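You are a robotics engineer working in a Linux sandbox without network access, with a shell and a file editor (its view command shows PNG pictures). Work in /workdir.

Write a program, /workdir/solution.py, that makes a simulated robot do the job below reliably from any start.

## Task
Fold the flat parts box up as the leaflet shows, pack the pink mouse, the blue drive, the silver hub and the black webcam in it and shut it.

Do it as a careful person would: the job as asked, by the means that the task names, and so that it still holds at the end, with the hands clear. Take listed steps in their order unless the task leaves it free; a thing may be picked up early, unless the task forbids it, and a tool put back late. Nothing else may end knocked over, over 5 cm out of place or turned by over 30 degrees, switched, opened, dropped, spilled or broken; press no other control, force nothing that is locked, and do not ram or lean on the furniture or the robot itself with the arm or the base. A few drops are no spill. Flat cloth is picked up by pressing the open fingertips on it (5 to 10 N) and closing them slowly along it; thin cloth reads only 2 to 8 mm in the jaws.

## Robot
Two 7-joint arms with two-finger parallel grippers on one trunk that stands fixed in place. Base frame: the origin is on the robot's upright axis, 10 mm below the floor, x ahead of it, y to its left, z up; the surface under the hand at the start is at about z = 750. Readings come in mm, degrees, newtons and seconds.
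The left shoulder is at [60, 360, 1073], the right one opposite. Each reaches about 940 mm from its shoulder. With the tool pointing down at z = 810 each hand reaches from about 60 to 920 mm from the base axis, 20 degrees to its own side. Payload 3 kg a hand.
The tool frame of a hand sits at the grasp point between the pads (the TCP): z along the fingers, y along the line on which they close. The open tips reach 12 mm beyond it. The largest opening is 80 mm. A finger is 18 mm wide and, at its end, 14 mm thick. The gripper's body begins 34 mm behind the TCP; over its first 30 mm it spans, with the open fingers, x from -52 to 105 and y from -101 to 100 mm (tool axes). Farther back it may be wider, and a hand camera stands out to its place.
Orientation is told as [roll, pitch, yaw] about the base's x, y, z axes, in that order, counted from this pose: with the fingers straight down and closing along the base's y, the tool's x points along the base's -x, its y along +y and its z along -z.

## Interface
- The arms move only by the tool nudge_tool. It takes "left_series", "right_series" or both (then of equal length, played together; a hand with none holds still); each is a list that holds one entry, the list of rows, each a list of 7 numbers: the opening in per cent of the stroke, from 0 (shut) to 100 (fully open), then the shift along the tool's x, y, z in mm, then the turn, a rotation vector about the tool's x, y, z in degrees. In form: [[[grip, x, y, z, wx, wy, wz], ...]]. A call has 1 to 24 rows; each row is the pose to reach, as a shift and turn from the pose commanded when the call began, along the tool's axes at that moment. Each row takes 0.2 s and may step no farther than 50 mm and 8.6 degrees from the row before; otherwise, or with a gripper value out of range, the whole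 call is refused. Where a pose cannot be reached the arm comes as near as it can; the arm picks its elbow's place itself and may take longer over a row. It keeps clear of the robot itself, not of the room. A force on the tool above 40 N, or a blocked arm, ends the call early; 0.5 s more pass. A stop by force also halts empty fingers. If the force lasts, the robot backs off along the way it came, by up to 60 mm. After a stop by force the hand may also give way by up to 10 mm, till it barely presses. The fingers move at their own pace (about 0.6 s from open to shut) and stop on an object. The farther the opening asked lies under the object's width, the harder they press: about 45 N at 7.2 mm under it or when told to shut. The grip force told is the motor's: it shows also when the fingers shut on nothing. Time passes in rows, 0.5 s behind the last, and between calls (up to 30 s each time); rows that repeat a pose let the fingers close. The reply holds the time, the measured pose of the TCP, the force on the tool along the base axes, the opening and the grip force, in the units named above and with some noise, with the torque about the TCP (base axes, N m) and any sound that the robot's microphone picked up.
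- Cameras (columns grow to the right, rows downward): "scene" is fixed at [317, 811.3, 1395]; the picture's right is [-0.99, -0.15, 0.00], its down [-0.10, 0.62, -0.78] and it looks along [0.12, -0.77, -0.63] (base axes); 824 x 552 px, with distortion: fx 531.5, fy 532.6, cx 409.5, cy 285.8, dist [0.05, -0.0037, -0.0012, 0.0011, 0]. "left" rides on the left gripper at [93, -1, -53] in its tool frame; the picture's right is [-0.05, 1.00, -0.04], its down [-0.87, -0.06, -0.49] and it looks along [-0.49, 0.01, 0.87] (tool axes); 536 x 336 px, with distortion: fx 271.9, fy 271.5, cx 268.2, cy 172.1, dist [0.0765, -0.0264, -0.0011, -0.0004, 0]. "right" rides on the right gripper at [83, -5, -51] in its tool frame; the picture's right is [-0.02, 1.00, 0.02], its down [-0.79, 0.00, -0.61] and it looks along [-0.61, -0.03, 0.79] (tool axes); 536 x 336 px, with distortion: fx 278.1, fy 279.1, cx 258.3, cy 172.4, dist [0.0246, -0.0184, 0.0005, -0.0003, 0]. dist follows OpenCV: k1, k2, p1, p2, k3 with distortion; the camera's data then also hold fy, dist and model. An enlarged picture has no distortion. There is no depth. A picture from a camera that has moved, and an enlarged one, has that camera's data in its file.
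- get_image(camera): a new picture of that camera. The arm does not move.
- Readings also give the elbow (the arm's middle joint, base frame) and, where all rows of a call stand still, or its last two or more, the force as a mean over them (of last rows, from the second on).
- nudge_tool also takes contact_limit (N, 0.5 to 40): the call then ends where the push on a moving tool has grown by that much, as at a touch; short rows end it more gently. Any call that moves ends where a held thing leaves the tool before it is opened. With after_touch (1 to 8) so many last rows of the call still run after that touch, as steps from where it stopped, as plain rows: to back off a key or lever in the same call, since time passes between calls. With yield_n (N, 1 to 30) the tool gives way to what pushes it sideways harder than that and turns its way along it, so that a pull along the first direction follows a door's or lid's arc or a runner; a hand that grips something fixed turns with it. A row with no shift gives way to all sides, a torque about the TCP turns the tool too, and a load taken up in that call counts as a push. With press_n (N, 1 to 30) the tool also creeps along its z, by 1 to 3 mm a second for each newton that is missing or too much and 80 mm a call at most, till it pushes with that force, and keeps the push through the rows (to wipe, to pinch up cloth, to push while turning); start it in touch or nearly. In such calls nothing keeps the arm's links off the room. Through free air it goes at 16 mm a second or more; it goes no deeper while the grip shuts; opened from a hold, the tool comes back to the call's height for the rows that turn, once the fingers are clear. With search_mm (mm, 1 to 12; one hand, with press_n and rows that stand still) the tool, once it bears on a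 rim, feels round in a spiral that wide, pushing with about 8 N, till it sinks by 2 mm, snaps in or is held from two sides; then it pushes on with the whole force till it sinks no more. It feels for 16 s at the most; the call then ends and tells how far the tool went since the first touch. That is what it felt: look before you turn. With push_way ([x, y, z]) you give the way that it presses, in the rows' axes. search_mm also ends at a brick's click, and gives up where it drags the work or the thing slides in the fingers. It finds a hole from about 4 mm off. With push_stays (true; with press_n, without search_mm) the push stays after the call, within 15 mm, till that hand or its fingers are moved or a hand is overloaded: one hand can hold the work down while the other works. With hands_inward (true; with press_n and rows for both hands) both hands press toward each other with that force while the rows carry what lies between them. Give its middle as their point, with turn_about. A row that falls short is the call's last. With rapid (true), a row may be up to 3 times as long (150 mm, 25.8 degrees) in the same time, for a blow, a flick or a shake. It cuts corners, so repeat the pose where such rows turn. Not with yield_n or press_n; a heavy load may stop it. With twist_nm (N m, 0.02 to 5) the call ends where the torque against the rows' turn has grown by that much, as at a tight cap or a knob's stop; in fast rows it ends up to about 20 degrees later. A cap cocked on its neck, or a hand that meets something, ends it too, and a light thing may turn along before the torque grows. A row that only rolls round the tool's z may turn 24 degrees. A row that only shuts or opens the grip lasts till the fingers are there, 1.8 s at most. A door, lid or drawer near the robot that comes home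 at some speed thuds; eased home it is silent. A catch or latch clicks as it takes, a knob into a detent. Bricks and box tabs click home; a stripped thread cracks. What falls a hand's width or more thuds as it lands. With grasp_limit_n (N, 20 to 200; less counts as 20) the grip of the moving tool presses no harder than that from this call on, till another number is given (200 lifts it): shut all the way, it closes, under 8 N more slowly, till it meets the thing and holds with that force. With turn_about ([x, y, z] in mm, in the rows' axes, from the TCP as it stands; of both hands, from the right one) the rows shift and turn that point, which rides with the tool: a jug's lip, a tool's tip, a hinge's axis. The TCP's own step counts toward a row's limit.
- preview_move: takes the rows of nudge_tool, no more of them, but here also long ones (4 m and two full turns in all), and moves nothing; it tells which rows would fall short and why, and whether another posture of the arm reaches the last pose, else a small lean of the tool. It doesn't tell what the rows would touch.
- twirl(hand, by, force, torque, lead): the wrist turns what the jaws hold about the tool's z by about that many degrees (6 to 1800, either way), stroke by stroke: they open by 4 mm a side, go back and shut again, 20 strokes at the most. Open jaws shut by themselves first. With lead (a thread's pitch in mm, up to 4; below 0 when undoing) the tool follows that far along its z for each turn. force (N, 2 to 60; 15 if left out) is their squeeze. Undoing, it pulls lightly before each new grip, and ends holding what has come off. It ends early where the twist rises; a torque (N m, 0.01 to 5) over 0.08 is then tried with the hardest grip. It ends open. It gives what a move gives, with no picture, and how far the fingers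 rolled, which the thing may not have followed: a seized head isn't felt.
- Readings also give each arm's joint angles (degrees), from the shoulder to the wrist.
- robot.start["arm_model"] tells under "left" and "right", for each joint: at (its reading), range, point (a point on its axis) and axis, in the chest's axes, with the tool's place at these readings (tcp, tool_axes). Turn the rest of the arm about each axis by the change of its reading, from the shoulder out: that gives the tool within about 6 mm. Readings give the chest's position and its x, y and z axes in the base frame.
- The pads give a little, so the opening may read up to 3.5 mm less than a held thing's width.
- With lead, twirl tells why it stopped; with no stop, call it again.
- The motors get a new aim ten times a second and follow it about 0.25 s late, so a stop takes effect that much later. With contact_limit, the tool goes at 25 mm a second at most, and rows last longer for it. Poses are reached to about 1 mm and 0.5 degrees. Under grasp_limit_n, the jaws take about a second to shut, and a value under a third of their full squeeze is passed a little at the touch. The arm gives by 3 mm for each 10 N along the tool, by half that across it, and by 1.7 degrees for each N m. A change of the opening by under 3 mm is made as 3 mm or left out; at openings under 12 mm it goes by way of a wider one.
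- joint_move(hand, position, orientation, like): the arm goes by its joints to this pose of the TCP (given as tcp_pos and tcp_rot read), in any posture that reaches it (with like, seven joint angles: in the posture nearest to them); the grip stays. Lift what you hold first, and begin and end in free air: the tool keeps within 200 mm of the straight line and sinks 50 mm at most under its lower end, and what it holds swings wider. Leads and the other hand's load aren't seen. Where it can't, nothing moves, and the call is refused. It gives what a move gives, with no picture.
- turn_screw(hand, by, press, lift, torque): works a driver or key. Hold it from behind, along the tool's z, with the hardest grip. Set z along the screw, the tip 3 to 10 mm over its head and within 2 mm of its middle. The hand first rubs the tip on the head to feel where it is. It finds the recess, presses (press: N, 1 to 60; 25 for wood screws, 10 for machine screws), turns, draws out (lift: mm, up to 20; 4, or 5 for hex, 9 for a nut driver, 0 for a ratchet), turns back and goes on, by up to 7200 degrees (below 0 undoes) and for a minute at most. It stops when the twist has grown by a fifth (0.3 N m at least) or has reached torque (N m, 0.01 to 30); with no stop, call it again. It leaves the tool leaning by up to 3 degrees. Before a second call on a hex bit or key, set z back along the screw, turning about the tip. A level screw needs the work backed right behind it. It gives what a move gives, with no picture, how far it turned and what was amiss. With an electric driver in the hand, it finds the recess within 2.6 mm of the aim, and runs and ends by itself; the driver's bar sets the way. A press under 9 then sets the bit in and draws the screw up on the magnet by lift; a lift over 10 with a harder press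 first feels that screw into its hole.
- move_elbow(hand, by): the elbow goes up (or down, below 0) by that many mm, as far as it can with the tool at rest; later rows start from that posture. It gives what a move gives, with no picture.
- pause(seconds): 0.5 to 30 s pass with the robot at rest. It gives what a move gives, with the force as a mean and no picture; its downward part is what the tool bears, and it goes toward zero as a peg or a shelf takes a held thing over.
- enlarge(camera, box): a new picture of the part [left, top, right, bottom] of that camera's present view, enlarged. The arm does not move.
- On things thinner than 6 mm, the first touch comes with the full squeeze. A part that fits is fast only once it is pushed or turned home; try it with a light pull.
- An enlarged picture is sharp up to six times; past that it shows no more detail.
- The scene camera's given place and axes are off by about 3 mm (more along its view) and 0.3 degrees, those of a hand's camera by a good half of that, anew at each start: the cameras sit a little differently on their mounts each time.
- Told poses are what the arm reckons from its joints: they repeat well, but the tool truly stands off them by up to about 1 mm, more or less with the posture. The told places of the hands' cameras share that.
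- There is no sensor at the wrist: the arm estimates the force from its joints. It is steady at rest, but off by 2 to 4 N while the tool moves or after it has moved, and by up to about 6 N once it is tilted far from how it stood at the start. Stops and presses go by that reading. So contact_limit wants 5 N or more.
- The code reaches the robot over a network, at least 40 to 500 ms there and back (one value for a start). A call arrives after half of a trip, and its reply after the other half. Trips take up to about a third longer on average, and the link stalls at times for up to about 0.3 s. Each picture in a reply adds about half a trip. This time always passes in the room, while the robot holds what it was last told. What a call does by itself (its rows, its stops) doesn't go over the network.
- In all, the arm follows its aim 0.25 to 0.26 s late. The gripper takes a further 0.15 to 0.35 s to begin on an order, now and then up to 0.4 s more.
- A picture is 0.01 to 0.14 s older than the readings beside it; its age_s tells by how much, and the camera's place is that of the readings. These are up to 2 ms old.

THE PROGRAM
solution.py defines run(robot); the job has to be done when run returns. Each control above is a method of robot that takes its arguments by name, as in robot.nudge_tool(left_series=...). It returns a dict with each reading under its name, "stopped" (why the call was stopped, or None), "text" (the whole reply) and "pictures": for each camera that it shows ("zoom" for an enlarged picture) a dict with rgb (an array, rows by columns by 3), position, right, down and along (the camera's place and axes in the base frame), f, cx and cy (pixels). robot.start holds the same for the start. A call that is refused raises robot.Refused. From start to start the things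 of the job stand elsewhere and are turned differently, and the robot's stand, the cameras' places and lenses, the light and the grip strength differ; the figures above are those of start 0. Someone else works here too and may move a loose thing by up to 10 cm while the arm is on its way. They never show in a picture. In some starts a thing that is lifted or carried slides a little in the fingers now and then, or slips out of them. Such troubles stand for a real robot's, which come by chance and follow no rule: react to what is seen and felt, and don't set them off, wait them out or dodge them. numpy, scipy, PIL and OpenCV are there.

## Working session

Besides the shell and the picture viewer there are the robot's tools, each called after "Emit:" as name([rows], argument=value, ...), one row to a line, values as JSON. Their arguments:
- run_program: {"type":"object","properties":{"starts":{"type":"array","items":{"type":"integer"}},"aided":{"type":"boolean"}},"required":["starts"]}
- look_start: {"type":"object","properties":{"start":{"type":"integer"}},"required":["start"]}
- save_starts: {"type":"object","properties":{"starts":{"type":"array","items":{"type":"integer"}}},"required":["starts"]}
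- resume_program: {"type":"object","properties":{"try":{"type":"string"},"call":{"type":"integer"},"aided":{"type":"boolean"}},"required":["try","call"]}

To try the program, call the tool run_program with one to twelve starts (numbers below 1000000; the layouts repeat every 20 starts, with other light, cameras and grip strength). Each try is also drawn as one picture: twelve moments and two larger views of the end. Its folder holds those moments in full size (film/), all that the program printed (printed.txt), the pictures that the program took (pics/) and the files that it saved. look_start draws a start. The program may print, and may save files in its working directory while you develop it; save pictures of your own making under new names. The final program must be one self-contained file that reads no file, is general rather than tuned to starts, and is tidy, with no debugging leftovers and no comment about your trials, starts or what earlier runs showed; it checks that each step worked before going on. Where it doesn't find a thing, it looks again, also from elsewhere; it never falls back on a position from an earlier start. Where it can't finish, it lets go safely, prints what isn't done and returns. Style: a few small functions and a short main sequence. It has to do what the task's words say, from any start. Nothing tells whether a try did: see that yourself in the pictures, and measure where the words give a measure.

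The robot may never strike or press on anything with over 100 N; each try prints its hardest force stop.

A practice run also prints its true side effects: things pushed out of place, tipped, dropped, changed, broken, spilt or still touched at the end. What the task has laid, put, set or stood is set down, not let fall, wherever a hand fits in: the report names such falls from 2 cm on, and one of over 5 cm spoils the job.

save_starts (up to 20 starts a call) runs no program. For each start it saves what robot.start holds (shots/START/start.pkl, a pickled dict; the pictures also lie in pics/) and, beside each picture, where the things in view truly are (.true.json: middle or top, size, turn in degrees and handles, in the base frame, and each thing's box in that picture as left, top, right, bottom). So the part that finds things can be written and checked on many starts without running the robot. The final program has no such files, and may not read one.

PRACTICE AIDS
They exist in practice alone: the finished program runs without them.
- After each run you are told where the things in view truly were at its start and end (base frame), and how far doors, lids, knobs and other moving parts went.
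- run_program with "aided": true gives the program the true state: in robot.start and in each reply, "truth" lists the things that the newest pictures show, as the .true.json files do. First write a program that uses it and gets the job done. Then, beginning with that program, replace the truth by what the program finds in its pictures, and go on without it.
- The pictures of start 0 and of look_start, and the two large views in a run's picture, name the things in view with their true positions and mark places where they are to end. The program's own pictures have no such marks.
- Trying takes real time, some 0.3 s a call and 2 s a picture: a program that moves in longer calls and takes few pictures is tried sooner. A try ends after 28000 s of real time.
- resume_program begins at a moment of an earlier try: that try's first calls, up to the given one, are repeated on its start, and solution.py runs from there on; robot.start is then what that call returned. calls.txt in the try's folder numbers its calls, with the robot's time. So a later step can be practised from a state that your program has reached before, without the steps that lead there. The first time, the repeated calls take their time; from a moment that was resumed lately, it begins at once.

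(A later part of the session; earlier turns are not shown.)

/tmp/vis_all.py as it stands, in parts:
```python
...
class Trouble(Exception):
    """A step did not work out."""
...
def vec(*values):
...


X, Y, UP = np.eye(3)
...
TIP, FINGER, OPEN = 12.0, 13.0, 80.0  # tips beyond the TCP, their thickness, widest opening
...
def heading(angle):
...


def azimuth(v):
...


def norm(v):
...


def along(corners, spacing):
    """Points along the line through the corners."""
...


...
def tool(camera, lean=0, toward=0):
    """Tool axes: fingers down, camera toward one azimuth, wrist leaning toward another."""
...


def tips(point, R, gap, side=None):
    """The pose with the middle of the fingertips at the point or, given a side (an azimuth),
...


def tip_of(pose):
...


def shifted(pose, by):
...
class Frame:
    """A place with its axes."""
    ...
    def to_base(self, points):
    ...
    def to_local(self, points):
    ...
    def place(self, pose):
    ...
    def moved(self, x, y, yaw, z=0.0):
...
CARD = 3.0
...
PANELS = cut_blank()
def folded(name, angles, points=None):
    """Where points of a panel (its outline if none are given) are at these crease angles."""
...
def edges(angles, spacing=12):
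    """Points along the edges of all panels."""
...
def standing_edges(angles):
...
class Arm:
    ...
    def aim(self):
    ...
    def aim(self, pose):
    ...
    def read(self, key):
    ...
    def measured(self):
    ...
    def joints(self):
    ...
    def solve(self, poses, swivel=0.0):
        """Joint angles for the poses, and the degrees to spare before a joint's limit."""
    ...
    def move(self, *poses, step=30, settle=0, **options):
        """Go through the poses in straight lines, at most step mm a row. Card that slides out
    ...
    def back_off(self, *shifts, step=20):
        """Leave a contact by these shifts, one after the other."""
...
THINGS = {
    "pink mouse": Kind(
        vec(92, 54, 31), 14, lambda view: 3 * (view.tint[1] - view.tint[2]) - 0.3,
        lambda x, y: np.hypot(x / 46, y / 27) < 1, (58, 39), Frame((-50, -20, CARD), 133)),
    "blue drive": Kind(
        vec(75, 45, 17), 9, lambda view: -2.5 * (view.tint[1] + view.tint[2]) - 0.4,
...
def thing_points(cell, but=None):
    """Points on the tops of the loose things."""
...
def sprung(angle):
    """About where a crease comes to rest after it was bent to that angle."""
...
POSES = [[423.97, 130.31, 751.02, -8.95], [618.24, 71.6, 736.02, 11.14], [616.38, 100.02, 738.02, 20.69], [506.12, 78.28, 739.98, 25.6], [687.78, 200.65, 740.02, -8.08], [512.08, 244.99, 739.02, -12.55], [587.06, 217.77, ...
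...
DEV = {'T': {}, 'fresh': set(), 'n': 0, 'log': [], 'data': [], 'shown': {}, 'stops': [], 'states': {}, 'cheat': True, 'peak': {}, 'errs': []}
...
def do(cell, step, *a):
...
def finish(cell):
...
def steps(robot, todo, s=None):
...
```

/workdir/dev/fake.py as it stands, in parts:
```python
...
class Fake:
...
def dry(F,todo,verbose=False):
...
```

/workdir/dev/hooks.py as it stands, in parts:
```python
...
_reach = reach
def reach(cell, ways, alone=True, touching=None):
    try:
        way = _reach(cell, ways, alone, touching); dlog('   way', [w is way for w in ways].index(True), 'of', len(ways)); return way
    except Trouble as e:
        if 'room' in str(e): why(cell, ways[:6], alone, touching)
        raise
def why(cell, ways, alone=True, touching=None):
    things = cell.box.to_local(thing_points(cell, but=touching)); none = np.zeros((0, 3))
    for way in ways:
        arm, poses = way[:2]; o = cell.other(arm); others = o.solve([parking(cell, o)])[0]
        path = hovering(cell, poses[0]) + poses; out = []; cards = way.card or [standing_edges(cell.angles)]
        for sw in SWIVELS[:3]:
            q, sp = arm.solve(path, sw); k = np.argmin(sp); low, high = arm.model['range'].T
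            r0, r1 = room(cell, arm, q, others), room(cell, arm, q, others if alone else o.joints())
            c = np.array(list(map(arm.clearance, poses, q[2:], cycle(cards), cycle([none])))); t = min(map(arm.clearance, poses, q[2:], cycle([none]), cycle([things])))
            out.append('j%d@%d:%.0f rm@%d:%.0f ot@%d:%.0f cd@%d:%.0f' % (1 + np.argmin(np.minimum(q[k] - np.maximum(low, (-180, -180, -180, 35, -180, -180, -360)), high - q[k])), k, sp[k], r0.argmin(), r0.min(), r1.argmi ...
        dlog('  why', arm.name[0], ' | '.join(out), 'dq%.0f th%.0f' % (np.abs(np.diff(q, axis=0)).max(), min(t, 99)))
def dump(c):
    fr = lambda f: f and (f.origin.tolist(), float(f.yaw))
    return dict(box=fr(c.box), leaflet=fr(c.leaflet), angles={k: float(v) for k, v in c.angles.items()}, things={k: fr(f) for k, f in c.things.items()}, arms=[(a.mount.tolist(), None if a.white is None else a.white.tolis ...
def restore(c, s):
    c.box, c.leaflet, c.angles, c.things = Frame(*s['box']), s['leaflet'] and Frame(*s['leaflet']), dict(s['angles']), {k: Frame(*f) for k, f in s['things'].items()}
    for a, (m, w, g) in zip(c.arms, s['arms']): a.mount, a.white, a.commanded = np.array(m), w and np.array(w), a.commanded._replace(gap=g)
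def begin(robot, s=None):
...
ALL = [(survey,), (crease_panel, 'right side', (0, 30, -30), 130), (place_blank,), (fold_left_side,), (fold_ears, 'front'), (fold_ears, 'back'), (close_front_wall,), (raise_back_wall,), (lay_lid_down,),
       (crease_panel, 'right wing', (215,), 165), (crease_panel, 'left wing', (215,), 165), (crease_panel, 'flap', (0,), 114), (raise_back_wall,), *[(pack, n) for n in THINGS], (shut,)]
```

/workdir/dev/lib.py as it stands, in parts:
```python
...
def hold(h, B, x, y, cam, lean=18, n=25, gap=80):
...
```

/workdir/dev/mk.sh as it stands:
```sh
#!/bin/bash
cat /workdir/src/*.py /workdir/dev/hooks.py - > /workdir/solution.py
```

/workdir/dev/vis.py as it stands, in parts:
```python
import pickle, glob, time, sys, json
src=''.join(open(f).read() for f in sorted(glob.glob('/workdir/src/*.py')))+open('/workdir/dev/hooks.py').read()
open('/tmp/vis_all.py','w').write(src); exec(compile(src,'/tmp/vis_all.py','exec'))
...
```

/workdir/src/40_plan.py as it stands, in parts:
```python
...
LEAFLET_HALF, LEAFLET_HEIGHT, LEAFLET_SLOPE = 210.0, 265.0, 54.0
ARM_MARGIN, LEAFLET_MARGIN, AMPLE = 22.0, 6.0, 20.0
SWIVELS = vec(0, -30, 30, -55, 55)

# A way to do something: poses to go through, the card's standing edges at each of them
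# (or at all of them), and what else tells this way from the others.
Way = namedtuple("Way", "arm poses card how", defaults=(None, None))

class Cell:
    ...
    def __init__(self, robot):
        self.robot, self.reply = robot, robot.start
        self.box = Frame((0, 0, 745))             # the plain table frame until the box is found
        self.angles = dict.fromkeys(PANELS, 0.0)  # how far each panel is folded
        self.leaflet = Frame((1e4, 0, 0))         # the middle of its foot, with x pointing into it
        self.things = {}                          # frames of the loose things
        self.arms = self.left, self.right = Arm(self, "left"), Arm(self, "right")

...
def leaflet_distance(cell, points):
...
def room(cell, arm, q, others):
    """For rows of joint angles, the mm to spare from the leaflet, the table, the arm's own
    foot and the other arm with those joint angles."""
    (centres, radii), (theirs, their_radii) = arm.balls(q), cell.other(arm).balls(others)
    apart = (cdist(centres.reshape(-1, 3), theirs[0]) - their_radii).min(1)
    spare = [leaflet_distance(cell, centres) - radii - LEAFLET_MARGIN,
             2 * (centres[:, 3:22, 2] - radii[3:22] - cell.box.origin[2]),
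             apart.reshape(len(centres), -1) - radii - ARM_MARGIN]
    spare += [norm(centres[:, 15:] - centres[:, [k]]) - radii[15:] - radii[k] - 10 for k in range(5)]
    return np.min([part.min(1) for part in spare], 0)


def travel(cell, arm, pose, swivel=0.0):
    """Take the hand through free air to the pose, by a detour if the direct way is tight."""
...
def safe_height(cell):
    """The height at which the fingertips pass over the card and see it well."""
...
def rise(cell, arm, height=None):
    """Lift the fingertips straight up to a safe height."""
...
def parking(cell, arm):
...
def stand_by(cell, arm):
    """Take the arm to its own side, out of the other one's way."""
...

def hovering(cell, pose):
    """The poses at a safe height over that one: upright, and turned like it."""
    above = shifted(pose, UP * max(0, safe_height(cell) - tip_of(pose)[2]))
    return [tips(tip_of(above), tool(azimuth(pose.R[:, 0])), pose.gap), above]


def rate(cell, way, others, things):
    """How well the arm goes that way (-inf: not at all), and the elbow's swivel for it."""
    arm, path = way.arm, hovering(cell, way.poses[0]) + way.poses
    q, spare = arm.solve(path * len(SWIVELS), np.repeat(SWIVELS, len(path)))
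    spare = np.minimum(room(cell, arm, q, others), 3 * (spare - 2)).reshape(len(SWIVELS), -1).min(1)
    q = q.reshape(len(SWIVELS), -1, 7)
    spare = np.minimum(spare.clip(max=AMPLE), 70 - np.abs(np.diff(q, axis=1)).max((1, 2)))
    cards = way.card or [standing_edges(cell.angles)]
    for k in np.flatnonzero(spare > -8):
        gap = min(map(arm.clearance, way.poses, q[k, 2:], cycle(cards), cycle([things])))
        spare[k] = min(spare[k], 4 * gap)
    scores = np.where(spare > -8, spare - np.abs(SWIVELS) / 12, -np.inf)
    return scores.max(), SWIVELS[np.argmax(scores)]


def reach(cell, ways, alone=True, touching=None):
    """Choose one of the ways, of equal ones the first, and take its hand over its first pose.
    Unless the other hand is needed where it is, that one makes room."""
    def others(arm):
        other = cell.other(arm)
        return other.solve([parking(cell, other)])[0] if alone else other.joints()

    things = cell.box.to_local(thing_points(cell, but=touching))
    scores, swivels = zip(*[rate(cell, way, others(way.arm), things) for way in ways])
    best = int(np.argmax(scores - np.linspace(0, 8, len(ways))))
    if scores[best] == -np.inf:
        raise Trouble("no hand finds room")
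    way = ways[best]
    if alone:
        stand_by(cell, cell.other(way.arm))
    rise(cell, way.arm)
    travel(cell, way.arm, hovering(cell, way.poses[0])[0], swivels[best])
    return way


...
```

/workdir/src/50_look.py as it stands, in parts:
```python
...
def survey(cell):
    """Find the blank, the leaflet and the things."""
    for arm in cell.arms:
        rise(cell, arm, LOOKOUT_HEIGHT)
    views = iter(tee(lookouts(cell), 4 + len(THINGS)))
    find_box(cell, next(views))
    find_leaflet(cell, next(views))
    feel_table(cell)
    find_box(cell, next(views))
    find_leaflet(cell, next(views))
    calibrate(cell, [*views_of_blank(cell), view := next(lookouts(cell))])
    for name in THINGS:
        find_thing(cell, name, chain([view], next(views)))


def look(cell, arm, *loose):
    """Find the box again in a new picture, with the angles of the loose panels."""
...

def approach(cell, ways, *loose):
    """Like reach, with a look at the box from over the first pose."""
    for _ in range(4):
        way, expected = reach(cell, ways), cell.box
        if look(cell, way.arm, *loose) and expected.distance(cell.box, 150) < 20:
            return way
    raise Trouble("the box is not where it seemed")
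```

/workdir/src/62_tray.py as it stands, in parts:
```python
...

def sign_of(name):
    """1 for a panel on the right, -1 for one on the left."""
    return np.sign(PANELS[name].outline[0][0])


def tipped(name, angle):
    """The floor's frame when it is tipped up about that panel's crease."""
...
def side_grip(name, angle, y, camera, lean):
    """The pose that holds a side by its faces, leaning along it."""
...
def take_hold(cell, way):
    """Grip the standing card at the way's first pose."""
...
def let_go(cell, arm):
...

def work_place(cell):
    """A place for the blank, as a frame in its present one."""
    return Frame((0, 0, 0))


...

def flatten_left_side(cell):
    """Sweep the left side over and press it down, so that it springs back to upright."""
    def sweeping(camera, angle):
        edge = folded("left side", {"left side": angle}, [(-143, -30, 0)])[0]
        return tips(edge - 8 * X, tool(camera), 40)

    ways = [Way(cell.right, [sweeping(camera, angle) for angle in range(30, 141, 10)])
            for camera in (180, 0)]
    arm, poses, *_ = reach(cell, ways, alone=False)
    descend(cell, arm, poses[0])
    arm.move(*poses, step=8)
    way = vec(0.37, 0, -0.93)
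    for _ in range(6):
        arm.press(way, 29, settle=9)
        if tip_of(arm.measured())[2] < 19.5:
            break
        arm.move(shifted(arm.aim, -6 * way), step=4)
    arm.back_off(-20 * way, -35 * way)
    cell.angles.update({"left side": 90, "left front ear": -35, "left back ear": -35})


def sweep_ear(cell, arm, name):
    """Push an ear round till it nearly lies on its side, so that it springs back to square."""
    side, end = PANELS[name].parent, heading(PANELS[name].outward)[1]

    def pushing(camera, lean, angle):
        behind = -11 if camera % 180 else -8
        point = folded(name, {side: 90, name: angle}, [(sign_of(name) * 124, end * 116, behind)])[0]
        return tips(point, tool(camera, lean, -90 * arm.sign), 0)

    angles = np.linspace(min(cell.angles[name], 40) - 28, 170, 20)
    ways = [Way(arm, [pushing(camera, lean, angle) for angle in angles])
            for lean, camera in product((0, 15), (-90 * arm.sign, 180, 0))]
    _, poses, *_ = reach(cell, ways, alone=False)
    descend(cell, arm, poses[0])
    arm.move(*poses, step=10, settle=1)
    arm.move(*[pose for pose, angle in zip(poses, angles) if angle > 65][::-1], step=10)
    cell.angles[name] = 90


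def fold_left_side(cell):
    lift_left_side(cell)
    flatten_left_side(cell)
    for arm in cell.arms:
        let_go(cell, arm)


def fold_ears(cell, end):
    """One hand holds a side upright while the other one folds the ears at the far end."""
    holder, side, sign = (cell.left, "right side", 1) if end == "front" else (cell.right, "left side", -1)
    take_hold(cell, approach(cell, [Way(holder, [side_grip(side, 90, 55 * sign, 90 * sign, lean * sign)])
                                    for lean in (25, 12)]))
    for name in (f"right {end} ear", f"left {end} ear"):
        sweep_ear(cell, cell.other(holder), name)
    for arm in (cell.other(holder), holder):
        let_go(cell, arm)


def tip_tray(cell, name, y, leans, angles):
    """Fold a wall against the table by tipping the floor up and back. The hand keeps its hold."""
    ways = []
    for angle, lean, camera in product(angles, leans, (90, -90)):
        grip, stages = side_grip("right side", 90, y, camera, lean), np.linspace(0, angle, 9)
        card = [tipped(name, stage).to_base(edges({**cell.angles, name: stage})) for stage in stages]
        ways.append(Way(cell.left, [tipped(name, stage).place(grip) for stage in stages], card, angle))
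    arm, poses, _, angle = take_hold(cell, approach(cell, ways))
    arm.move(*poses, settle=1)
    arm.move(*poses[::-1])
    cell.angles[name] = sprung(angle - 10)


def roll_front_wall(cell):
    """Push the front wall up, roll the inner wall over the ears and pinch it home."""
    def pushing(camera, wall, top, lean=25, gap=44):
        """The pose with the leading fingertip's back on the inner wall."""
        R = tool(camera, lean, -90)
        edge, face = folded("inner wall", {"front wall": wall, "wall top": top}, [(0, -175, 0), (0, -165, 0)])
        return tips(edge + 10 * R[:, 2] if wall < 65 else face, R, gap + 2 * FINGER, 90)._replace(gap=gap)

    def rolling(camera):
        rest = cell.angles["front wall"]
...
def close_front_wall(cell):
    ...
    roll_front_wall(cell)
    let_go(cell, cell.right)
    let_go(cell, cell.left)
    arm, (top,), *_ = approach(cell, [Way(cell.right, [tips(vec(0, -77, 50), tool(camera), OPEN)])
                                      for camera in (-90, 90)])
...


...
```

```bash
cd /workdir && python3 - <<'E'
p='/workdir/src/40_plan.py'; s=open(p).read()
s=s.replace('''# A way to do something: poses to go through, the card's standing edges at each of them
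# (or at all of them), and what else tells this way from the others.
Way = namedtuple("Way", "arm poses card how", defaults=(None, None))''','''# A way to do something: poses to go through, the card's edges at each of them (or at all of
# them), and what else tells this way from the others.
Way = namedtuple("Way", "arm poses card how", defaults=(None, None))''')
s=s.replace('''    foot and the other arm with those joint angles."""''','''    foot and the other arm in those postures."""''')
s=s.replace('''    apart = (cdist(centres.reshape(-1, 3), theirs[0]) - their_radii).min(1)
''','''    apart = np.min([(cdist(centres.reshape(-1, 3), balls) - their_radii).min(1) for balls in theirs], 0)
''')
a=s.index('def hovering')
s=s[:a]+'''def hovering(cell, pose):
    return shifted(pose, UP * max(0, safe_height(cell) - tip_of(pose)[2]))


def upright(pose):
    return tips(tip_of(pose), tool(azimuth(pose.R[:, 0])), pose.gap)


def rate(cell, way, alone, things, helper):
    """How well the arm goes that way (-inf: not at all), with the best swivel of its elbow and
    the pose to begin from."""
    arm, other, above = way.arm, cell.other(way.arm), hovering(cell, way.poses[0])
    others = other.solve([parking(cell, other)])[0] if alone else other.joints()
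    path = [upright(above) if alone else above, above, *way.poses]
    q, spare = arm.solve(path * len(SWIVELS), np.repeat(SWIVELS, len(path)))
    spare = np.minimum(room(cell, arm, q, others), 3 * (spare - 2)).reshape(len(SWIVELS), -1).min(1)
    q = q.reshape(len(SWIVELS), -1, 7)
    spare = np.minimum(spare.clip(max=AMPLE), 85 - np.abs(np.diff(q, axis=1)).max((1, 2)))
    cards = way.card or [standing_edges(cell.angles)]
    for k in np.flatnonzero(spare > -8):
        spare[k] = min(spare[k], 4 * min(map(arm.clearance, way.poses, q[k, 2:], cycle(cards), cycle([things]))))
    scores = np.where(spare > -8, spare - np.abs(SWIVELS) / 12, -np.inf)
    if helper:
        scores += room(cell, arm, q[:, -1], other.solve(helper)[0]).clip(max=5)
    return scores.max(), SWIVELS[np.argmax(scores)], path[0]


def reach(cell, ways, alone=True, touching=None, helper=()):
    """Choose one of the ways, of equal ones the first, and take its hand over its first pose.
    Unless the other hand is needed where it is, that one makes room. Helper tells poses that
    the other hand is to take while this one stays at the way's end."""
    things = cell.box.to_local(thing_points(cell, but=touching))
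    scores, swivels, begins = zip(*[rate(cell, way, alone, things, helper) for way in ways])
    best = int(np.argmax(scores - np.linspace(0, 8, len(ways))))
    if scores[best] == -np.inf:
        raise Trouble("no hand finds room")
    arm = ways[best].arm
    if alone:
        stand_by(cell, cell.other(arm))
    rise(cell, arm)
    travel(cell, arm, begins[best], swivels[best])
    return ways[best]


def descend(cell, arm, pose, **options):
    """Come down to the pose from over it, with the fingers set before."""
    arm.move(hovering(cell, pose))
    arm.grip(pose.gap)
    arm.move(shifted(pose, UP * 25), step=20, **options)
    arm.move(pose, step=8, **options)


'''
open(p,'w').write(s)
p='/workdir/src/50_look.py'; s=open(p).read()
s=s.replace("def approach(cell, ways, *loose):","def approach(cell, ways, *loose, helper=()):").replace("reach(cell, ways), cell.box","reach(cell, ways, helper=helper), cell.box")
open(p,'w').write(s)
p='/workdir/dev/hooks.py'; s=open(p).read()
s=s.replace("def reach(cell, ways, alone=True, touching=None):","def reach(cell, ways, alone=True, touching=None, helper=()):").replace("_reach(cell, ways, alone, touching)","_reach(cell, ways, alone, touching, helper)")
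s=s.replace("path = hovering(cell, poses[0]) + poses;","h = hovering(cell, poses[0]); path = [upright(h) if alone else h, h] + poses;")
a=s.index('ALL = ')
s=s[:a]+'''ALL = [(survey,), (crease_panel, 'right side', (0, 30, -30), 130), (place_box, 'tray'), (fold_left_side,), (fold_ears, 'front'), (fold_ears, 'back'), (close_front_wall,), (place_box, 'lid'), (raise_back_wall,), (lay_lid_down,),
       (crease_panel, 'right wing', (215,), 165), (crease_panel, 'left wing', (215,), 165), (crease_panel, 'flap', (0,), 114), (raise_back_wall,), *[(pack, n) for n in THINGS], (shut,)]
'''
open(p,'w').write(s)
p='/workdir/src/62_tray.py'; s=open(p).read()
a=s.index('def work_place'); b=s.index('def flatten_left_side')
s=s[:a]+'''def off_table(cell, points):
    """How far the points may lie over the table's near edge, going by what is known to stand
    on the table and by the robot facing that edge more or less."""
    known = np.vstack([cell.ground, cell.leaflet.to_base(np.outer((-1, 1), Y * LEAFLET_HALF))])
    inward = vec(*map(heading, range(-18, 19, 6))).T
    return ((known @ inward).min(0) - points @ inward).max()


def work_place(cell, liked):
    """The free place for the box that is nearest to the liked one."""
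    box, outline, things = cell.box, edges(cell.angles, 25), thing_points(cell)[:, :2]
    support = vec((-118, -82, 0), (-118, 82, 0), (-50, 280, 0))
    elbow_room = along([(200, -130, 0), (200, 250, 0), (120, 340, 0)], 30)

    def from_things(frame):
        return cdist(frame.to_base(outline)[:, :2], things).min()

    def cost(shift):
        frame = box.moved(*shift)
        on_the_way = min(from_things(box.moved(*shift * t)) for t in (0.3, 0.65))
        lacking = vec(off_table(cell, frame.to_base(support)), 30 - from_things(frame), 5 - on_the_way,
                      -leaflet_distance(cell, frame.to_base(elbow_room)).min())
        return (norm((vec(*frame.origin[:2], frame.yaw) - liked) * (1, 0.6, 4))
                + lacking.clip(0) @ (6, 6, 60, 5))

    shifts = vec(*product(range(-120, 121, 20), range(-120, 161, 20), range(-66, 25, 6)))
    best = min(shifts, key=cost)
    return box.moved(*min(best + vec(*product((-7, 0, 7), (-7, 0, 7), (-2, 0, 2))), key=cost))


def place_box(cell, work):
    """Slide the box by its right side to where the hands can do that work."""
    goal, card, ways = work_place(cell, WORK_PLACES[work]), standing_edges(cell.angles), []
    stages = [Frame(cell.box.to_local(goal.origin) * t + UP * z, (goal.yaw - cell.box.yaw) * t)
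              for t, z in ((0, 0), (0, 4), (0.33, 4), (0.67, 4), (1, 4), (1, 0))]
    for y, camera in product((45, 0), (90, -90)):
        grip = side_grip("right side", cell.angles["right side"], y, camera, 0)
        ways.append(Way(cell.left, [stage.place(grip) for stage in stages],
                        [stage.to_base(card) for stage in stages]))
    arm, poses, *_ = take_hold(cell, approach(cell, ways))
    arm.move(*poses, step=12)
    cell.box = Frame(cell.box.to_base(stages[-1].origin), cell.box.yaw + stages[-1].yaw)
    let_go(cell, arm)


def lift_left_side(cell):
    """The left hand tips the blank up, so that the right one gets a finger under its left side."""
    def bending(camera, y, angle, gap, by=(0, 0, 0)):
        R = tool(camera, 90 - max(angle, 50), 180)
        edge = folded("left side", {"left side": angle}, [(-146.5, y, 0 if gap else CARD / 2)])[0]
        return up.place(tips(edge + by + min(12 + angle / 8, 18) * R[:, 2], R, gap, 180))

    up = tipped("lid", 14)
    stages = [(0, 36, (-18, 0, -4)), (0, 36, (-2, 0, -2)), (15, 26), (30, 14),
              (45, 0), (60, 0), (80, 0), (100, 0), (80, 0), (60, 0)]
    ways = [Way(cell.right, [bending(*how, *stage) for stage in stages])
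            for how in product((-90, 90), (-45, -62))]
    grips = [side_grip("right side", cell.angles["right side"], 55, *how)
             for how in product((90, -90), (10, 0, 20))]
    holder, holds, *_ = take_hold(cell, approach(
        cell, [Way(cell.left, [grip, up.place(grip)]) for grip in grips],
        helper=[hovering(cell, pose) for pose in ways[1].poses]))
    holder.move(holds[1], step=12)
    arm, poses, *_ = reach(cell, ways, alone=False)
    descend(cell, arm, poses[0])
    arm.move(*poses[1:5], step=6, settle=2, grasp_limit_n=45)
    arm.move(*poses[5:], step=6)
    cell.angles["left side"] = sprung(100)
    arm.grip(36)
    arm.back_off(-35 * arm.aim.R[:, 2])
    arm.move(upright(hovering(cell, arm.aim)))
    holder.move(holds[0], step=12)


'''+s[b:]
s=s.replace("def sign_of","WORK_PLACES = {\"tray\": vec(530, 150, -2), \"lid\": vec(540, 150, -14)}  # x, y and yaw in easy reach\n\n\ndef sign_of")
a=s.index('def sweep_ear'); b=s.index('def roll_front_wall')
s=s[:a]+'''def fold_left_side(cell):
    lift_left_side(cell)
    flatten_left_side(cell)
    let_go(cell, cell.right)
    let_go(cell, cell.left)


def ways_to_sweep(cell, arm, name):
    """Ways to push an ear round till it nearly lies on its side; it springs back to square."""
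    def pushing(lean, camera, angle):
        spot = sign_of(name) * 124, heading(PANELS[name].outward)[1] * 116, -11 if camera % 180 else -8
        return tips(folded(name, {PANELS[name].parent: 90, name: angle}, [spot])[0], tool(camera, *lean), 0)

    away, angles = -90 * arm.sign, np.linspace(min(cell.angles[name], 40) - 28, 170, 20)
    angles = [*angles, *angles[angles > 65][::-1]]
    leans = (0, 0), (14, away), (20, away - 45), (20, away + 45)
    return [Way(arm, [pushing(*how, angle) for angle in angles]) for how in product(leans, (away, 180, 0))]


def fold_ears(cell, end):
    """One hand holds a side upright while the other one folds the ears at the far end."""
    holder, side = (cell.left, "right side") if end == "front" else (cell.right, "left side")
    arm, ears = cell.other(holder), (f"right {end} ear", f"left {end} ear")
    sweeps = [ways_to_sweep(cell, arm, name) for name in ears]
    grips = [side_grip(side, 90, 48 * arm.sign, camera * arm.sign, lean * arm.sign)
             for camera, lean in product((90, -90), (30, 15))]
    take_hold(cell, approach(cell, [Way(holder, [grip]) for grip in grips],
                             helper=[pose for ways in sweeps for pose in ways[0].poses[::3]]))
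    for name, ways in zip(ears, sweeps):
        poses = reach(cell, ways, alone=False).poses
        descend(cell, arm, poses[0])
        arm.move(*poses, step=10)
        cell.angles[name] = 90
    let_go(cell, arm)
    let_go(cell, holder)


def tip_tray(cell, name, y, leans, angles, helper=()):
    """Fold a wall against the table by tipping the floor up and back. The hand keeps its hold."""
    ways = []
    for angle, lean, camera in product(angles, leans, (90, -90)):
        grip, stages = side_grip("right side", 90, y, camera, lean), np.linspace(0, angle, 8)
        poses = [tipped(name, stage).place(grip) for stage in stages]
        card = [tipped(name, stage).to_base(edges({**cell.angles, name: stage})) for stage in stages]
        ways.append(Way(cell.left, poses + poses[::-1], card + card[::-1], angle))
    arm, poses, _, angle = take_hold(cell, approach(cell, ways, helper=helper))
    arm.move(*poses)
    cell.angles[name] = sprung(angle - 10)


'''+s[b:]
a=s.index('def roll_front_wall'); b=s.index('    let_go(cell, cell.right)\n    let_go(cell, cell.left)\n    arm, (top')
s=s[:a]+'''def over_wall(camera, y, z, lean, gap, side=None):
    return tips(vec(0, y, z), tool(camera, lean, -90), gap, side)


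def rolling(camera, rest):
    """Poses that push the front wall up with the back of one finger, bend the inner wall over
    the ears with it, and bring both fingers down astride the double wall."""
    def pushing(wall, top, lean=25, gap=44):
        R = tool(camera, lean, -90)
        edge, face = folded("inner wall", {"front wall": wall, "wall top": top}, [(0, -175, 0), (0, -165, 0)])
        return tips(edge + 10 * R[:, 2] if wall < 65 else face, R, gap + 2 * FINGER, 90)._replace(gap=gap)

    pushes = [pushing(*stage) for stage in (
        (rest, 0, 15, 16), (max(rest, 48), 0, 22, 30), (62, 2), (75, 4), (88, 10), (90, 35), (90, 60))]
    astride = [over_wall(camera, *stage) for stage in (
        (-90, 35, 25, 33, -90), (-84, 32, 15, 30, -90), (-84, 28, 0, 26, -90), (-70, 16, 0, 28), (-70, 7, -10, 28))]
    return [shifted(pushes[0], -14 * Y), *pushes, *astride]


def roll_front_wall(cell):
    """Roll the inner wall over the ears, and pinch and rock it till its tabs are in their slots."""
    card = [standing_edges({**cell.angles, "front wall": 0})]
    arm, poses, _, camera = reach(cell, [Way(cell.right, rolling(camera, cell.angles["front wall"]), card, camera)
                                         for camera in (0, 180)], alone=False)
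    descend(cell, arm, poses[0])
    for pose in poses[1:]:
        arm.move(pose, step=5, grasp_limit_n=200)
    arm.move(over_wall(camera, -73, 7, -10, 0), step=4, settle=3)
    for lean in range(-6, 15, 4):
        arm.move(over_wall(camera, -83.5 + arm.measured().gap / 2, 8, lean, 0), step=4, settle=2)
    for lean in (0, -8, 0):
        arm.move(over_wall(camera, -78, 8, lean, 0), step=4, settle=2)
    cell.angles.update({"front wall": 90, "wall top": 90, "inner wall": 90, "right side": 90})
    if not 5 < arm.measured().gap < 13:
        raise Trouble("the inner wall does not go home")


def close_front_wall(cell):
    tip_tray(cell, "front wall", 48, (33, 22, 10), (80, 70, 60), helper=rolling(0, 30)[-3:])
    roll_front_wall(cell)
'''+s[b:]
open(p,'w').write(s)
p='/workdir/src/50_look.py'; s=open(p).read()
s=s.replace('''chain([view], next(views)))
''','''chain([view], next(views)))
    cell.ground = np.vstack([cell.box.to_base(folded("floor", {})),
                             *[thing.origin for thing in cell.things.values()]])
''')
open(p,'w').write(s)
p='/workdir/src/40_plan.py'; s=open(p).read()
s=s.replace('''        self.arms = self.left''','''        self.ground = None                        # points known to be on the table
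        self.arms = self.left''')
open(p,'w').write(s)
p='/workdir/dev/hooks.py'; s=open(p).read()
s=s.replace("return dict(box=fr(c.box),","return dict(ground=None if c.ground is None else c.ground.tolist(), box=fr(c.box),")
s=s.replace("    for a, (m, w, g) in zip","    c.ground = np.array(s['ground']) if s.get('ground') else np.vstack([c.box.to_base(folded('floor', {})), *[t.origin for t in c.things.values()]])\n    for a, (m, w, g) in zip")
open(p,'w').write(s)
E
cat > dev/dry.py <<'E'
exec(open('/workdir/dev/fake.py').read())
V=int(sys.argv[2]) if len(sys.argv)>2 else 0
def one(n):
    F=Fake(n); c=F.cell; out=[]
    for st in ALL[1:]:
        out+=dry(F,[st],V)
        if st[0] is place_box: out.append('(%.0f %.0f %.0f)'%(*c.box.origin[:2],c.box.yaw))
    return n,out
import multiprocessing as mp
for n,o in mp.get_context('fork').Pool(1 if V else 2).imap(one,eval(sys.argv[1])): print(n,*o,flush=True)
E
export OMP_NUM_THREADS=1; time python3 dev/dry.py "range(20)"
```

```text
0 (471 190 -11) cfw/roll_fr!room (491 217 -17)
1 pb:t/place_b!room (618 72 11) fls/lift_le!room fe:f/fold_ea!room cfw/roll_fr!room (605 -21 -1) rbw/tip_tra!room rbw/tip_tra!room
2 (616 87 -5) cfw/roll_fr!room (596 47 -11)
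3 (539 151 -2) cfw/roll_fr!room (539 151 -14)
4 pb:t/place_b!room (688 201 -8) fls/lift_le!room fe:f/fold_ea!room cfw/roll_fr!room (748 354 -22) rbw/tip_tra!room lld/lay_lid!room cp:rw/crease_!room cp:lw/crease_!room cp:f/crease_!room rbw/tip_tra!room p:bd/pack!room s/swing_l!room
5 (532 205 -5) cfw/roll_fr!room (539 152 -15)
6 (600 198 -11) cfw/roll_fr!room (587 125 -13)
7 (482 165 2) cfw/roll_fr!room (489 138 2)
8 (523 88 -4) cfw/roll_fr!room (523 88 -4)
9 (447 274 1) fls/lift_le!room cfw/roll_fr!room (454 187 3) cp:lw/crease_!room
10 (541 228 -3) cfw/roll_fr!room (554 201 -9)
11 pb:t/place_b!room (573 190 10) cfw/roll_fr!room (580 123 6)
12 (411 252 -3) fls/lift_le!room fe:b/fold_ea!room cfw/roll_fr!room (458 225 11) cp:rw/press!reach cp:lw/crease_!room cp:f/crease_!way
13 (546 202 -0) cfw/roll_fr!room (546 175 -0)
14 (478 100 4) cfw/roll_fr!room (478 93 4)
15 pb:t/place_b!room (583 200 56) fe:f/fold_ea!room cfw/roll_fr!room (596 120 2)
16 (567 202 2) fls/lift_le!room cfw/roll_fr!room (560 122 6)
17 (578 129 -9) cfw/roll_fr!room (571 142 -17)
18 pb:t/place_b!room (489 289 3) fls/lift_le!room cfw/roll_fr!room (502 182 9)
19 (516 253 -3) cfw/roll_fr!room (509 166 -5)
real	4m36.414s
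user	8m27.014s
sys	0m4.636s
```

```bash
cd /workdir && dev/mk.sh <<'E'
def run(robot):
    cell = steps(robot, ALL[:1]); T = DEV['T']; b = T['flat parts box']
    P = min(POSES, key=lambda p: norm(vec(*p[:2]) - b['centre'][:2]))
    print(cell.box.origin - P[:3] + (0, 0, 1.5), '%.1f' % (cell.box.yaw - P[3]), len(DEV['data']), *[(f.origin - T[n]['centre'])[:2].round() for n, f in cell.things.items()])
    with suppress(Exception): do(cell, *ALL[1])
    finish(cell)
E
export OMP_NUM_THREADS=1; python3 dev/dry.py "[1,18]" 2 | cut -c1-150
```

```text
1 pb:t/place_b!room (618 72 11) fls/lift_le!room fe:f/fold_ea!room cfw/roll_fr!room (605 -21 -1) rbw/tip_tra!room rbw/tip_tra!room
18 pb:t/place_b!room (489 289 3) fls/lift_le!room cfw/roll_fr!room (502 182 9)
```

Emit:
run_program(starts=[12,4,15], aided=true)

```text
start 12: the program ran to its end; ended at 187 s after 108 calls; force stops 0; side effects: none; picture: runs/094_start12/film.png
truly, at the start (base frame, mm): flat parts box middle [391.0, 219.0, 740.0], turned 3.0 degrees; pink mouse middle [449.0, -101.0, 755.0], turned -125.0 degrees; flat parts box inside top [391.0, 221.0, 741.0], turned 3.0 degrees; blue drive middle [458.0, -7.0, 747.0], turned -22.0 degrees; silver hub middle [618.0, -48.0, 747.0], turned -4.0 degrees; black webcam middle [589.0, 109.0, 752.0], turned 20.0 degrees; flat parts box back wall middle [386.0, 323.0, 740.0], turned to -0.0 degrees (shut 90.0, open 0.0); flat parts box right back ear middle [510.0, 328.0, 740.0], turned to 0.0 degrees (shut 90.0, open 0.0); flat parts box lid middle [381.0, 422.0, 740.0], turned to 0.0 degrees (shut 90.0, open 0.0); flat parts box right lid wing middle [495.0, 430.0, 740.0], turned to 0.0 degrees (shut 90.0, open 0.0); flat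 parts box right side middle [515.0, 225.0, 740.0], turned to 0.0 degrees (shut 90.0, open 0.0); flat parts box left back ear middle [262.0, 317.0, 740.0], turned to 0.0 degrees (shut 90.0, open 0.0); flat parts box left lid wing middle [267.0, 420.0, 740.0], turned to 0.0 degrees (shut 90.0, open 0.0); flat parts box left side middle [267.0, 213.0, 740.0], turned to 0.0 degrees (shut 90.0, open 0.0); flat parts box lid flap middle [377.0, 516.0, 740.0], turned to 0.0 degrees (shut 90.0, open 0.0); flat parts box front wall middle [396.0, 115.0, 740.0], turned to -0.0 degrees (shut 90.0, open 0.0)
truly, at the end (base frame, mm): flat parts box middle [380.0, 217.0, 740.0], turned 2.0 degrees; pink mouse middle [449.0, -101.0, 755.0], turned -125.0 degrees; flat parts box inside top [380.0, 219.0, 742.0], turned 2.0 degrees; blue drive middle [458.0, -7.0, 747.0], turned -22.0 degrees; silver hub middle [618.0, -48.0, 747.0], turned -4.0 degrees; black webcam middle [589.0, 109.0, 752.0], turned 20.0 degrees; flat parts box right side middle [491.0, 221.0, 761.0], turned to 64.7 degrees (shut 90.0, open 0.0); flat parts box right front ear middle [495.0, 114.0, 760.0], turned to -0.0 degrees (shut 90.0, open 0.0); flat parts box front wall middle [383.0, 113.0, 740.0], turned to 0.0 degrees (shut 90.0, open 0.0); flat parts box wall top middle [384.0, 87.0, 740.0], turned to -0.0 degrees (shut 90.0, open 0.0); flat parts box inner wall middle [385.0, 62.0, 740.0], turned to -0.0 degrees (shut 90.0, open 0.0); flat parts box back wall middle [377.0, 322.0, 740.0], turned to -0.0 degrees (shut 90.0, open 0.0); flat parts box left side middle [256.0, 214.0, 740.0], turned to 0.0 degrees (shut 90.0, open 0.0); flat parts box left front ear middle [260.0, 107.0, 740.0], turned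 to 0.1 degrees (shut 90.0, open 0.0); flat parts box lid middle [374.0, 421.0, 740.0], turned to 0.0 degrees (shut 90.0, open 0.0); box leaflet middle [767.0, 303.0, 871.0], turned -76.0 degrees
truly, parts that move: flat parts box back wall turns from 90 (shut) to 0 (open) degrees: -0 at the start, -0 to -0 on the way, -0 at the end; flat parts box right back ear turns from 90 (shut) to 0 (open) degrees: 0 at the start, 0 to 0 on the way, 0 at the end; flat parts box lid turns from 90 (shut) to 0 (open) degrees: 0 at the start, 0 to 0 on the way, 0 at the end; flat parts box right lid wing turns from 90 (shut) to 0 (open) degrees: 0 at the start, 0 to 0 on the way, 0 at the end; flat parts box right side turns from 90 (shut) to 0 (open) degrees: 0 at the start, 0 to 117.5 on the way, 64.7 at the end; flat parts box left back ear turns from 90 (shut) to 0 (open) degrees: 0 at the start, 0 to 0.1 on the way, 0.1 at the end; flat parts box left lid wing turns from 90 (shut) to 0 (open) degrees: 0 at the start, 0 to 0 on the way, 0 at the end; flat parts box left side turns from 90 (shut) to 0 (open) degrees: 0 at the start, 0 to 0 on the way, 0 at the end
@0 survey  
@29 end
[ 0.  -0.2 -0.2] -0.1 10 [-1. -1.] [ 2. -1.] [0. 0.] [-1. -1.]
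@29 crease_panel rs rs=65 e0,0,0,0

start 4: the program ran to its end; ended at 163 s after 103 calls; force stops 0; side effects: none; picture: runs/094_start4/film.png
truly, at the start (base frame, mm): flat parts box middle [688.0, 201.0, 740.0], turned -8.0 degrees; pink mouse middle [567.0, -206.0, 755.0], turned 26.0 degrees; flat parts box inside top [688.0, 202.0, 742.0], turned -8.0 degrees; blue drive middle [813.0, -132.0, 747.0], turned 157.0 degrees; silver hub middle [558.0, -101.0, 748.0], turned -19.0 degrees; black webcam middle [678.0, -19.0, 751.0], turned -13.0 degrees; flat parts box left side middle [565.0, 218.0, 740.0], turned to 0.0 degrees (shut 90.0, open 0.0); flat parts box left back ear middle [580.0, 321.0, 740.0], turned to 0.0 degrees (shut 90.0, open 0.0); flat parts box left front ear middle [550.0, 113.0, 740.0], turned to -0.0 degrees (shut 90.0, open 0.0); flat parts box back wall middle [703.0, 304.0, 740.0], turned to -0.0 degrees (shut 90.0, open 0.0); flat parts box left lid wing middle [604.0, 421.0, 740.0], turned to 0.0 degrees (shut 90.0, open 0.0); flat parts box front wall middle [673.0, 97.0, 740.0], turned to -0.0 degrees (shut 90.0, open 0.0); flat parts box wall top middle [669.0, 72.0, 740.0], turned to -0.0 degrees (shut 90.0, open 0.0); flat parts box lid middle [717.0, 402.0, 740.0], turned to 0.0 degrees (shut 90.0, open 0.0); flat parts box inner wall middle [666.0, 47.0, 740.0], turned to 0.0 degrees (shut 90.0, open 0.0); flat parts box right side middle [811.0, 183.0, 740.0], turned to 0.0 degrees (shut 90.0, open 0.0)
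truly, at the end (base frame, mm): flat parts box middle [670.0, 204.0, 740.0], turned -9.0 degrees; pink mouse middle [567.0, -206.0, 755.0], turned 26.0 degrees; flat parts box inside top [670.0, 206.0, 742.0], turned -9.0 degrees; blue drive middle [813.0, -132.0, 747.0], turned 157.0 degrees; silver hub middle [558.0, -101.0, 748.0], turned -19.0 degrees; black webcam middle [678.0, -19.0, 751.0], turned -13.0 degrees; flat parts box right side middle [782.0, 187.0, 759.0], turned to 58.0 degrees (shut 90.0, open 0.0); flat parts box right back ear middle [797.0, 290.0, 759.0], turned to 0.0 degrees (shut 90.0, open 0.0); flat parts box right front ear middle [766.0, 82.0, 759.0], turned to -0.0 degrees (shut 90.0, open 0.0); flat parts box back wall middle [685.0, 307.0, 740.0], turned to -0.0 degrees (shut 90.0, open 0.0); box leaflet middle [994.0, 211.0, 871.0], turned -113.0 degrees; flat parts box right lid wing middle [813.0, 391.0, 740.0], turned to 0.0 degrees (shut 90.0, open 0.0); flat parts box front wall middle [654.0, 101.0, 740.0], turned to 0.0 degrees (shut 90.0, open 0.0); flat parts box wall top middle [650.0, 75.0, 740.0], turned to -0.0 degrees (shut 90.0, open 0.0); flat parts box lid middle [700.0, 405.0, 740.0], turned to -0.0 degrees (shut 90.0, open 0.0); flat parts box inner wall middle [647.0, 50.0, 740.0], turned to -0.0 degrees (shut 90.0, open 0.0)
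truly, parts that move: flat parts box left side turns from 90 (shut) to 0 (open) degrees: 0 at the start, 0 to 0 on the way, 0 at the end; flat parts box left back ear turns from 90 (shut) to 0 (open) degrees: 0 at the start, 0 to 0 on the way, 0 at the end; flat parts box left front ear turns from 90 (shut) to 0 (open) degrees: -0 at the start, -0 to -0 on the way, 0 at the end; flat parts box back wall turns from 90 (shut) to 0 (open) degrees: -0 at the start, -0 to -0 on the way, -0 at the end; flat parts box left lid wing turns from 90 (shut) to 0 (open) degrees: 0 at the start, 0 to 0 on the way, 0 at the end; flat parts box front wall turns from 90 (shut) to 0 (open) degrees: -0 at the start, -0 to 0.1 on the way, 0 at the end; flat parts box wall top turns from 90 (shut) to 0 (open) degrees: -0 at the start, -0 to -0 on the way, -0 at the end; flat parts box lid turns from 90 (shut) to 0 (open) degrees: 0 at the start, 0 to 0 on the way, -0 at the end
@0 survey  
@27 end
[0.3 0.4 0.1] 0.1 9 [-3.  2.] [-1.  0.] [0. 1.] [-4.  1.]
@27 crease_panel rs rs=58 e3,1,1,3

start 15: the program ran to its end; ended at 204 s after 106 calls; force stops 0; side effects: none; picture: runs/094_start15/film.png
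truly, at the start (base frame, mm): flat parts box middle [583.0, 200.0, 748.0], turned 56.0 degrees; pink mouse middle [664.0, -153.0, 760.0], turned 27.0 degrees; flat parts box inside top [581.0, 201.0, 749.0], turned 56.0 degrees; blue drive middle [748.0, -90.0, 755.0], turned -114.0 degrees; silver hub middle [642.0, -46.0, 756.0], turned 67.0 degrees; black webcam middle [508.0, -176.0, 759.0], turned 42.0 degrees; flat parts box right side middle [653.0, 302.0, 748.0], turned to -0.0 degrees (shut 90.0, open 0.0); flat parts box back wall middle [497.0, 259.0, 748.0], turned to -0.0 degrees (shut 90.0, open 0.0); flat parts box right back ear middle [567.0, 361.0, 748.0], turned to 0.0 degrees (shut 90.0, open 0.0); flat parts box front wall middle [669.0, 141.0, 748.0], turned to -0.0 degrees (shut 90.0, open 0.0); flat parts box right front ear middle [741.0, 242.0, 748.0], turned to -0.0 degrees (shut 90.0, open 0.0); flat parts box wall top middle [690.0, 126.0, 748.0], turned to -0.0 degrees (shut 90.0, open 0.0); flat parts box left side middle [513.0, 97.0, 748.0], turned to 0.0 degrees (shut 90.0, open 0.0); flat parts box inner wall middle [711.0, 112.0, 748.0], turned to 0.0 degrees (shut 90.0, open 0.0); flat parts box left back ear middle [427.0, 156.0, 748.0], turned to 0.0 degrees (shut 90.0, open 0.0); flat parts box lid middle [415.0, 315.0, 748.0], turned to -0.0 degrees (shut 90.0, open 0.0)
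truly, at the end (base frame, mm): flat parts box middle [577.0, 188.0, 748.0], turned 55.0 degrees; pink mouse middle [664.0, -153.0, 760.0], turned 27.0 degrees; flat parts box inside top [575.0, 189.0, 749.0], turned 55.0 degrees; blue drive middle [748.0, -90.0, 755.0], turned -114.0 degrees; silver hub middle [642.0, -46.0, 756.0], turned 67.0 degrees; black webcam middle [508.0, -176.0, 759.0], turned 42.0 degrees; flat parts box right side middle [640.0, 280.0, 768.0], turned to 65.1 degrees (shut 90.0, open 0.0); flat parts box right back ear middle [554.0, 338.0, 768.0], turned to 0.1 degrees (shut 90.0, open 0.0); flat parts box right front ear middle [727.0, 219.0, 768.0], turned to 0.0 degrees (shut 90.0, open 0.0); flat parts box front wall middle [662.0, 129.0, 748.0], turned to 0.0 degrees (shut 90.0, open 0.0); flat parts box back wall middle [491.0, 247.0, 748.0], turned to 0.0 degrees (shut 90.0, open 0.0); flat parts box wall top middle [684.0, 114.0, 748.0], turned to -0.0 degrees (shut 90.0, open 0.0); flat parts box inner wall middle [705.0, 100.0, 748.0], turned to -0.0 degrees (shut 90.0, open 0.0); flat parts box right lid wing middle [471.0, 399.0, 748.0], turned to 0.0 degrees (shut 90.0, open 0.0); flat parts box lid middle [409.0, 303.0, 748.0], turned to -0.0 degrees (shut 90.0, open 0.0); flat parts box left side middle [506.0, 86.0, 748.0], turned to 0.2 degrees (shut 90.0, open 0.0)
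truly, parts that move: flat parts box right side turns from 90 (shut) to 0 (open) degrees: -0 at the start, -0 to 117 on the way, 65.1 at the end; flat parts box back wall turns from 90 (shut) to 0 (open) degrees: -0 at the start, -0 to -0 on the way, 0 at the end; flat parts box right back ear turns from 90 (shut) to 0 (open) degrees: 0 at the start, 0 to 0.1 on the way, 0.1 at the end; flat parts box front wall turns from 90 (shut) to 0 (open) degrees: -0 at the start, -0 to -0 on the way, 0 at the end; flat parts box right front ear turns from 90 (shut) to 0 (open) degrees: -0 at the start, -0 to -0 on the way, 0 at the end; flat parts box wall top turns from 90 (shut) to 0 (open) degrees: -0 at the start, -0 to -0 on the way, -0 at the end; flat parts box left side turns from 90 (shut) to 0 (open) degrees: 0 at the start, 0 to 0.2 on the way, 0.2 at the end; flat parts box inner wall turns from 90 (shut) to 0 (open) degrees: 0 at the start, 0 to 0 on the way, -0 at the end
@0 survey  
@28 end
[ 1.1 -0.1  0.2] 0.0 10 [-2. -1.] [2. 2.] [2. 0.] [2. 2.]
@28 crease_panel rs rs=65 e1,2,2,0
```

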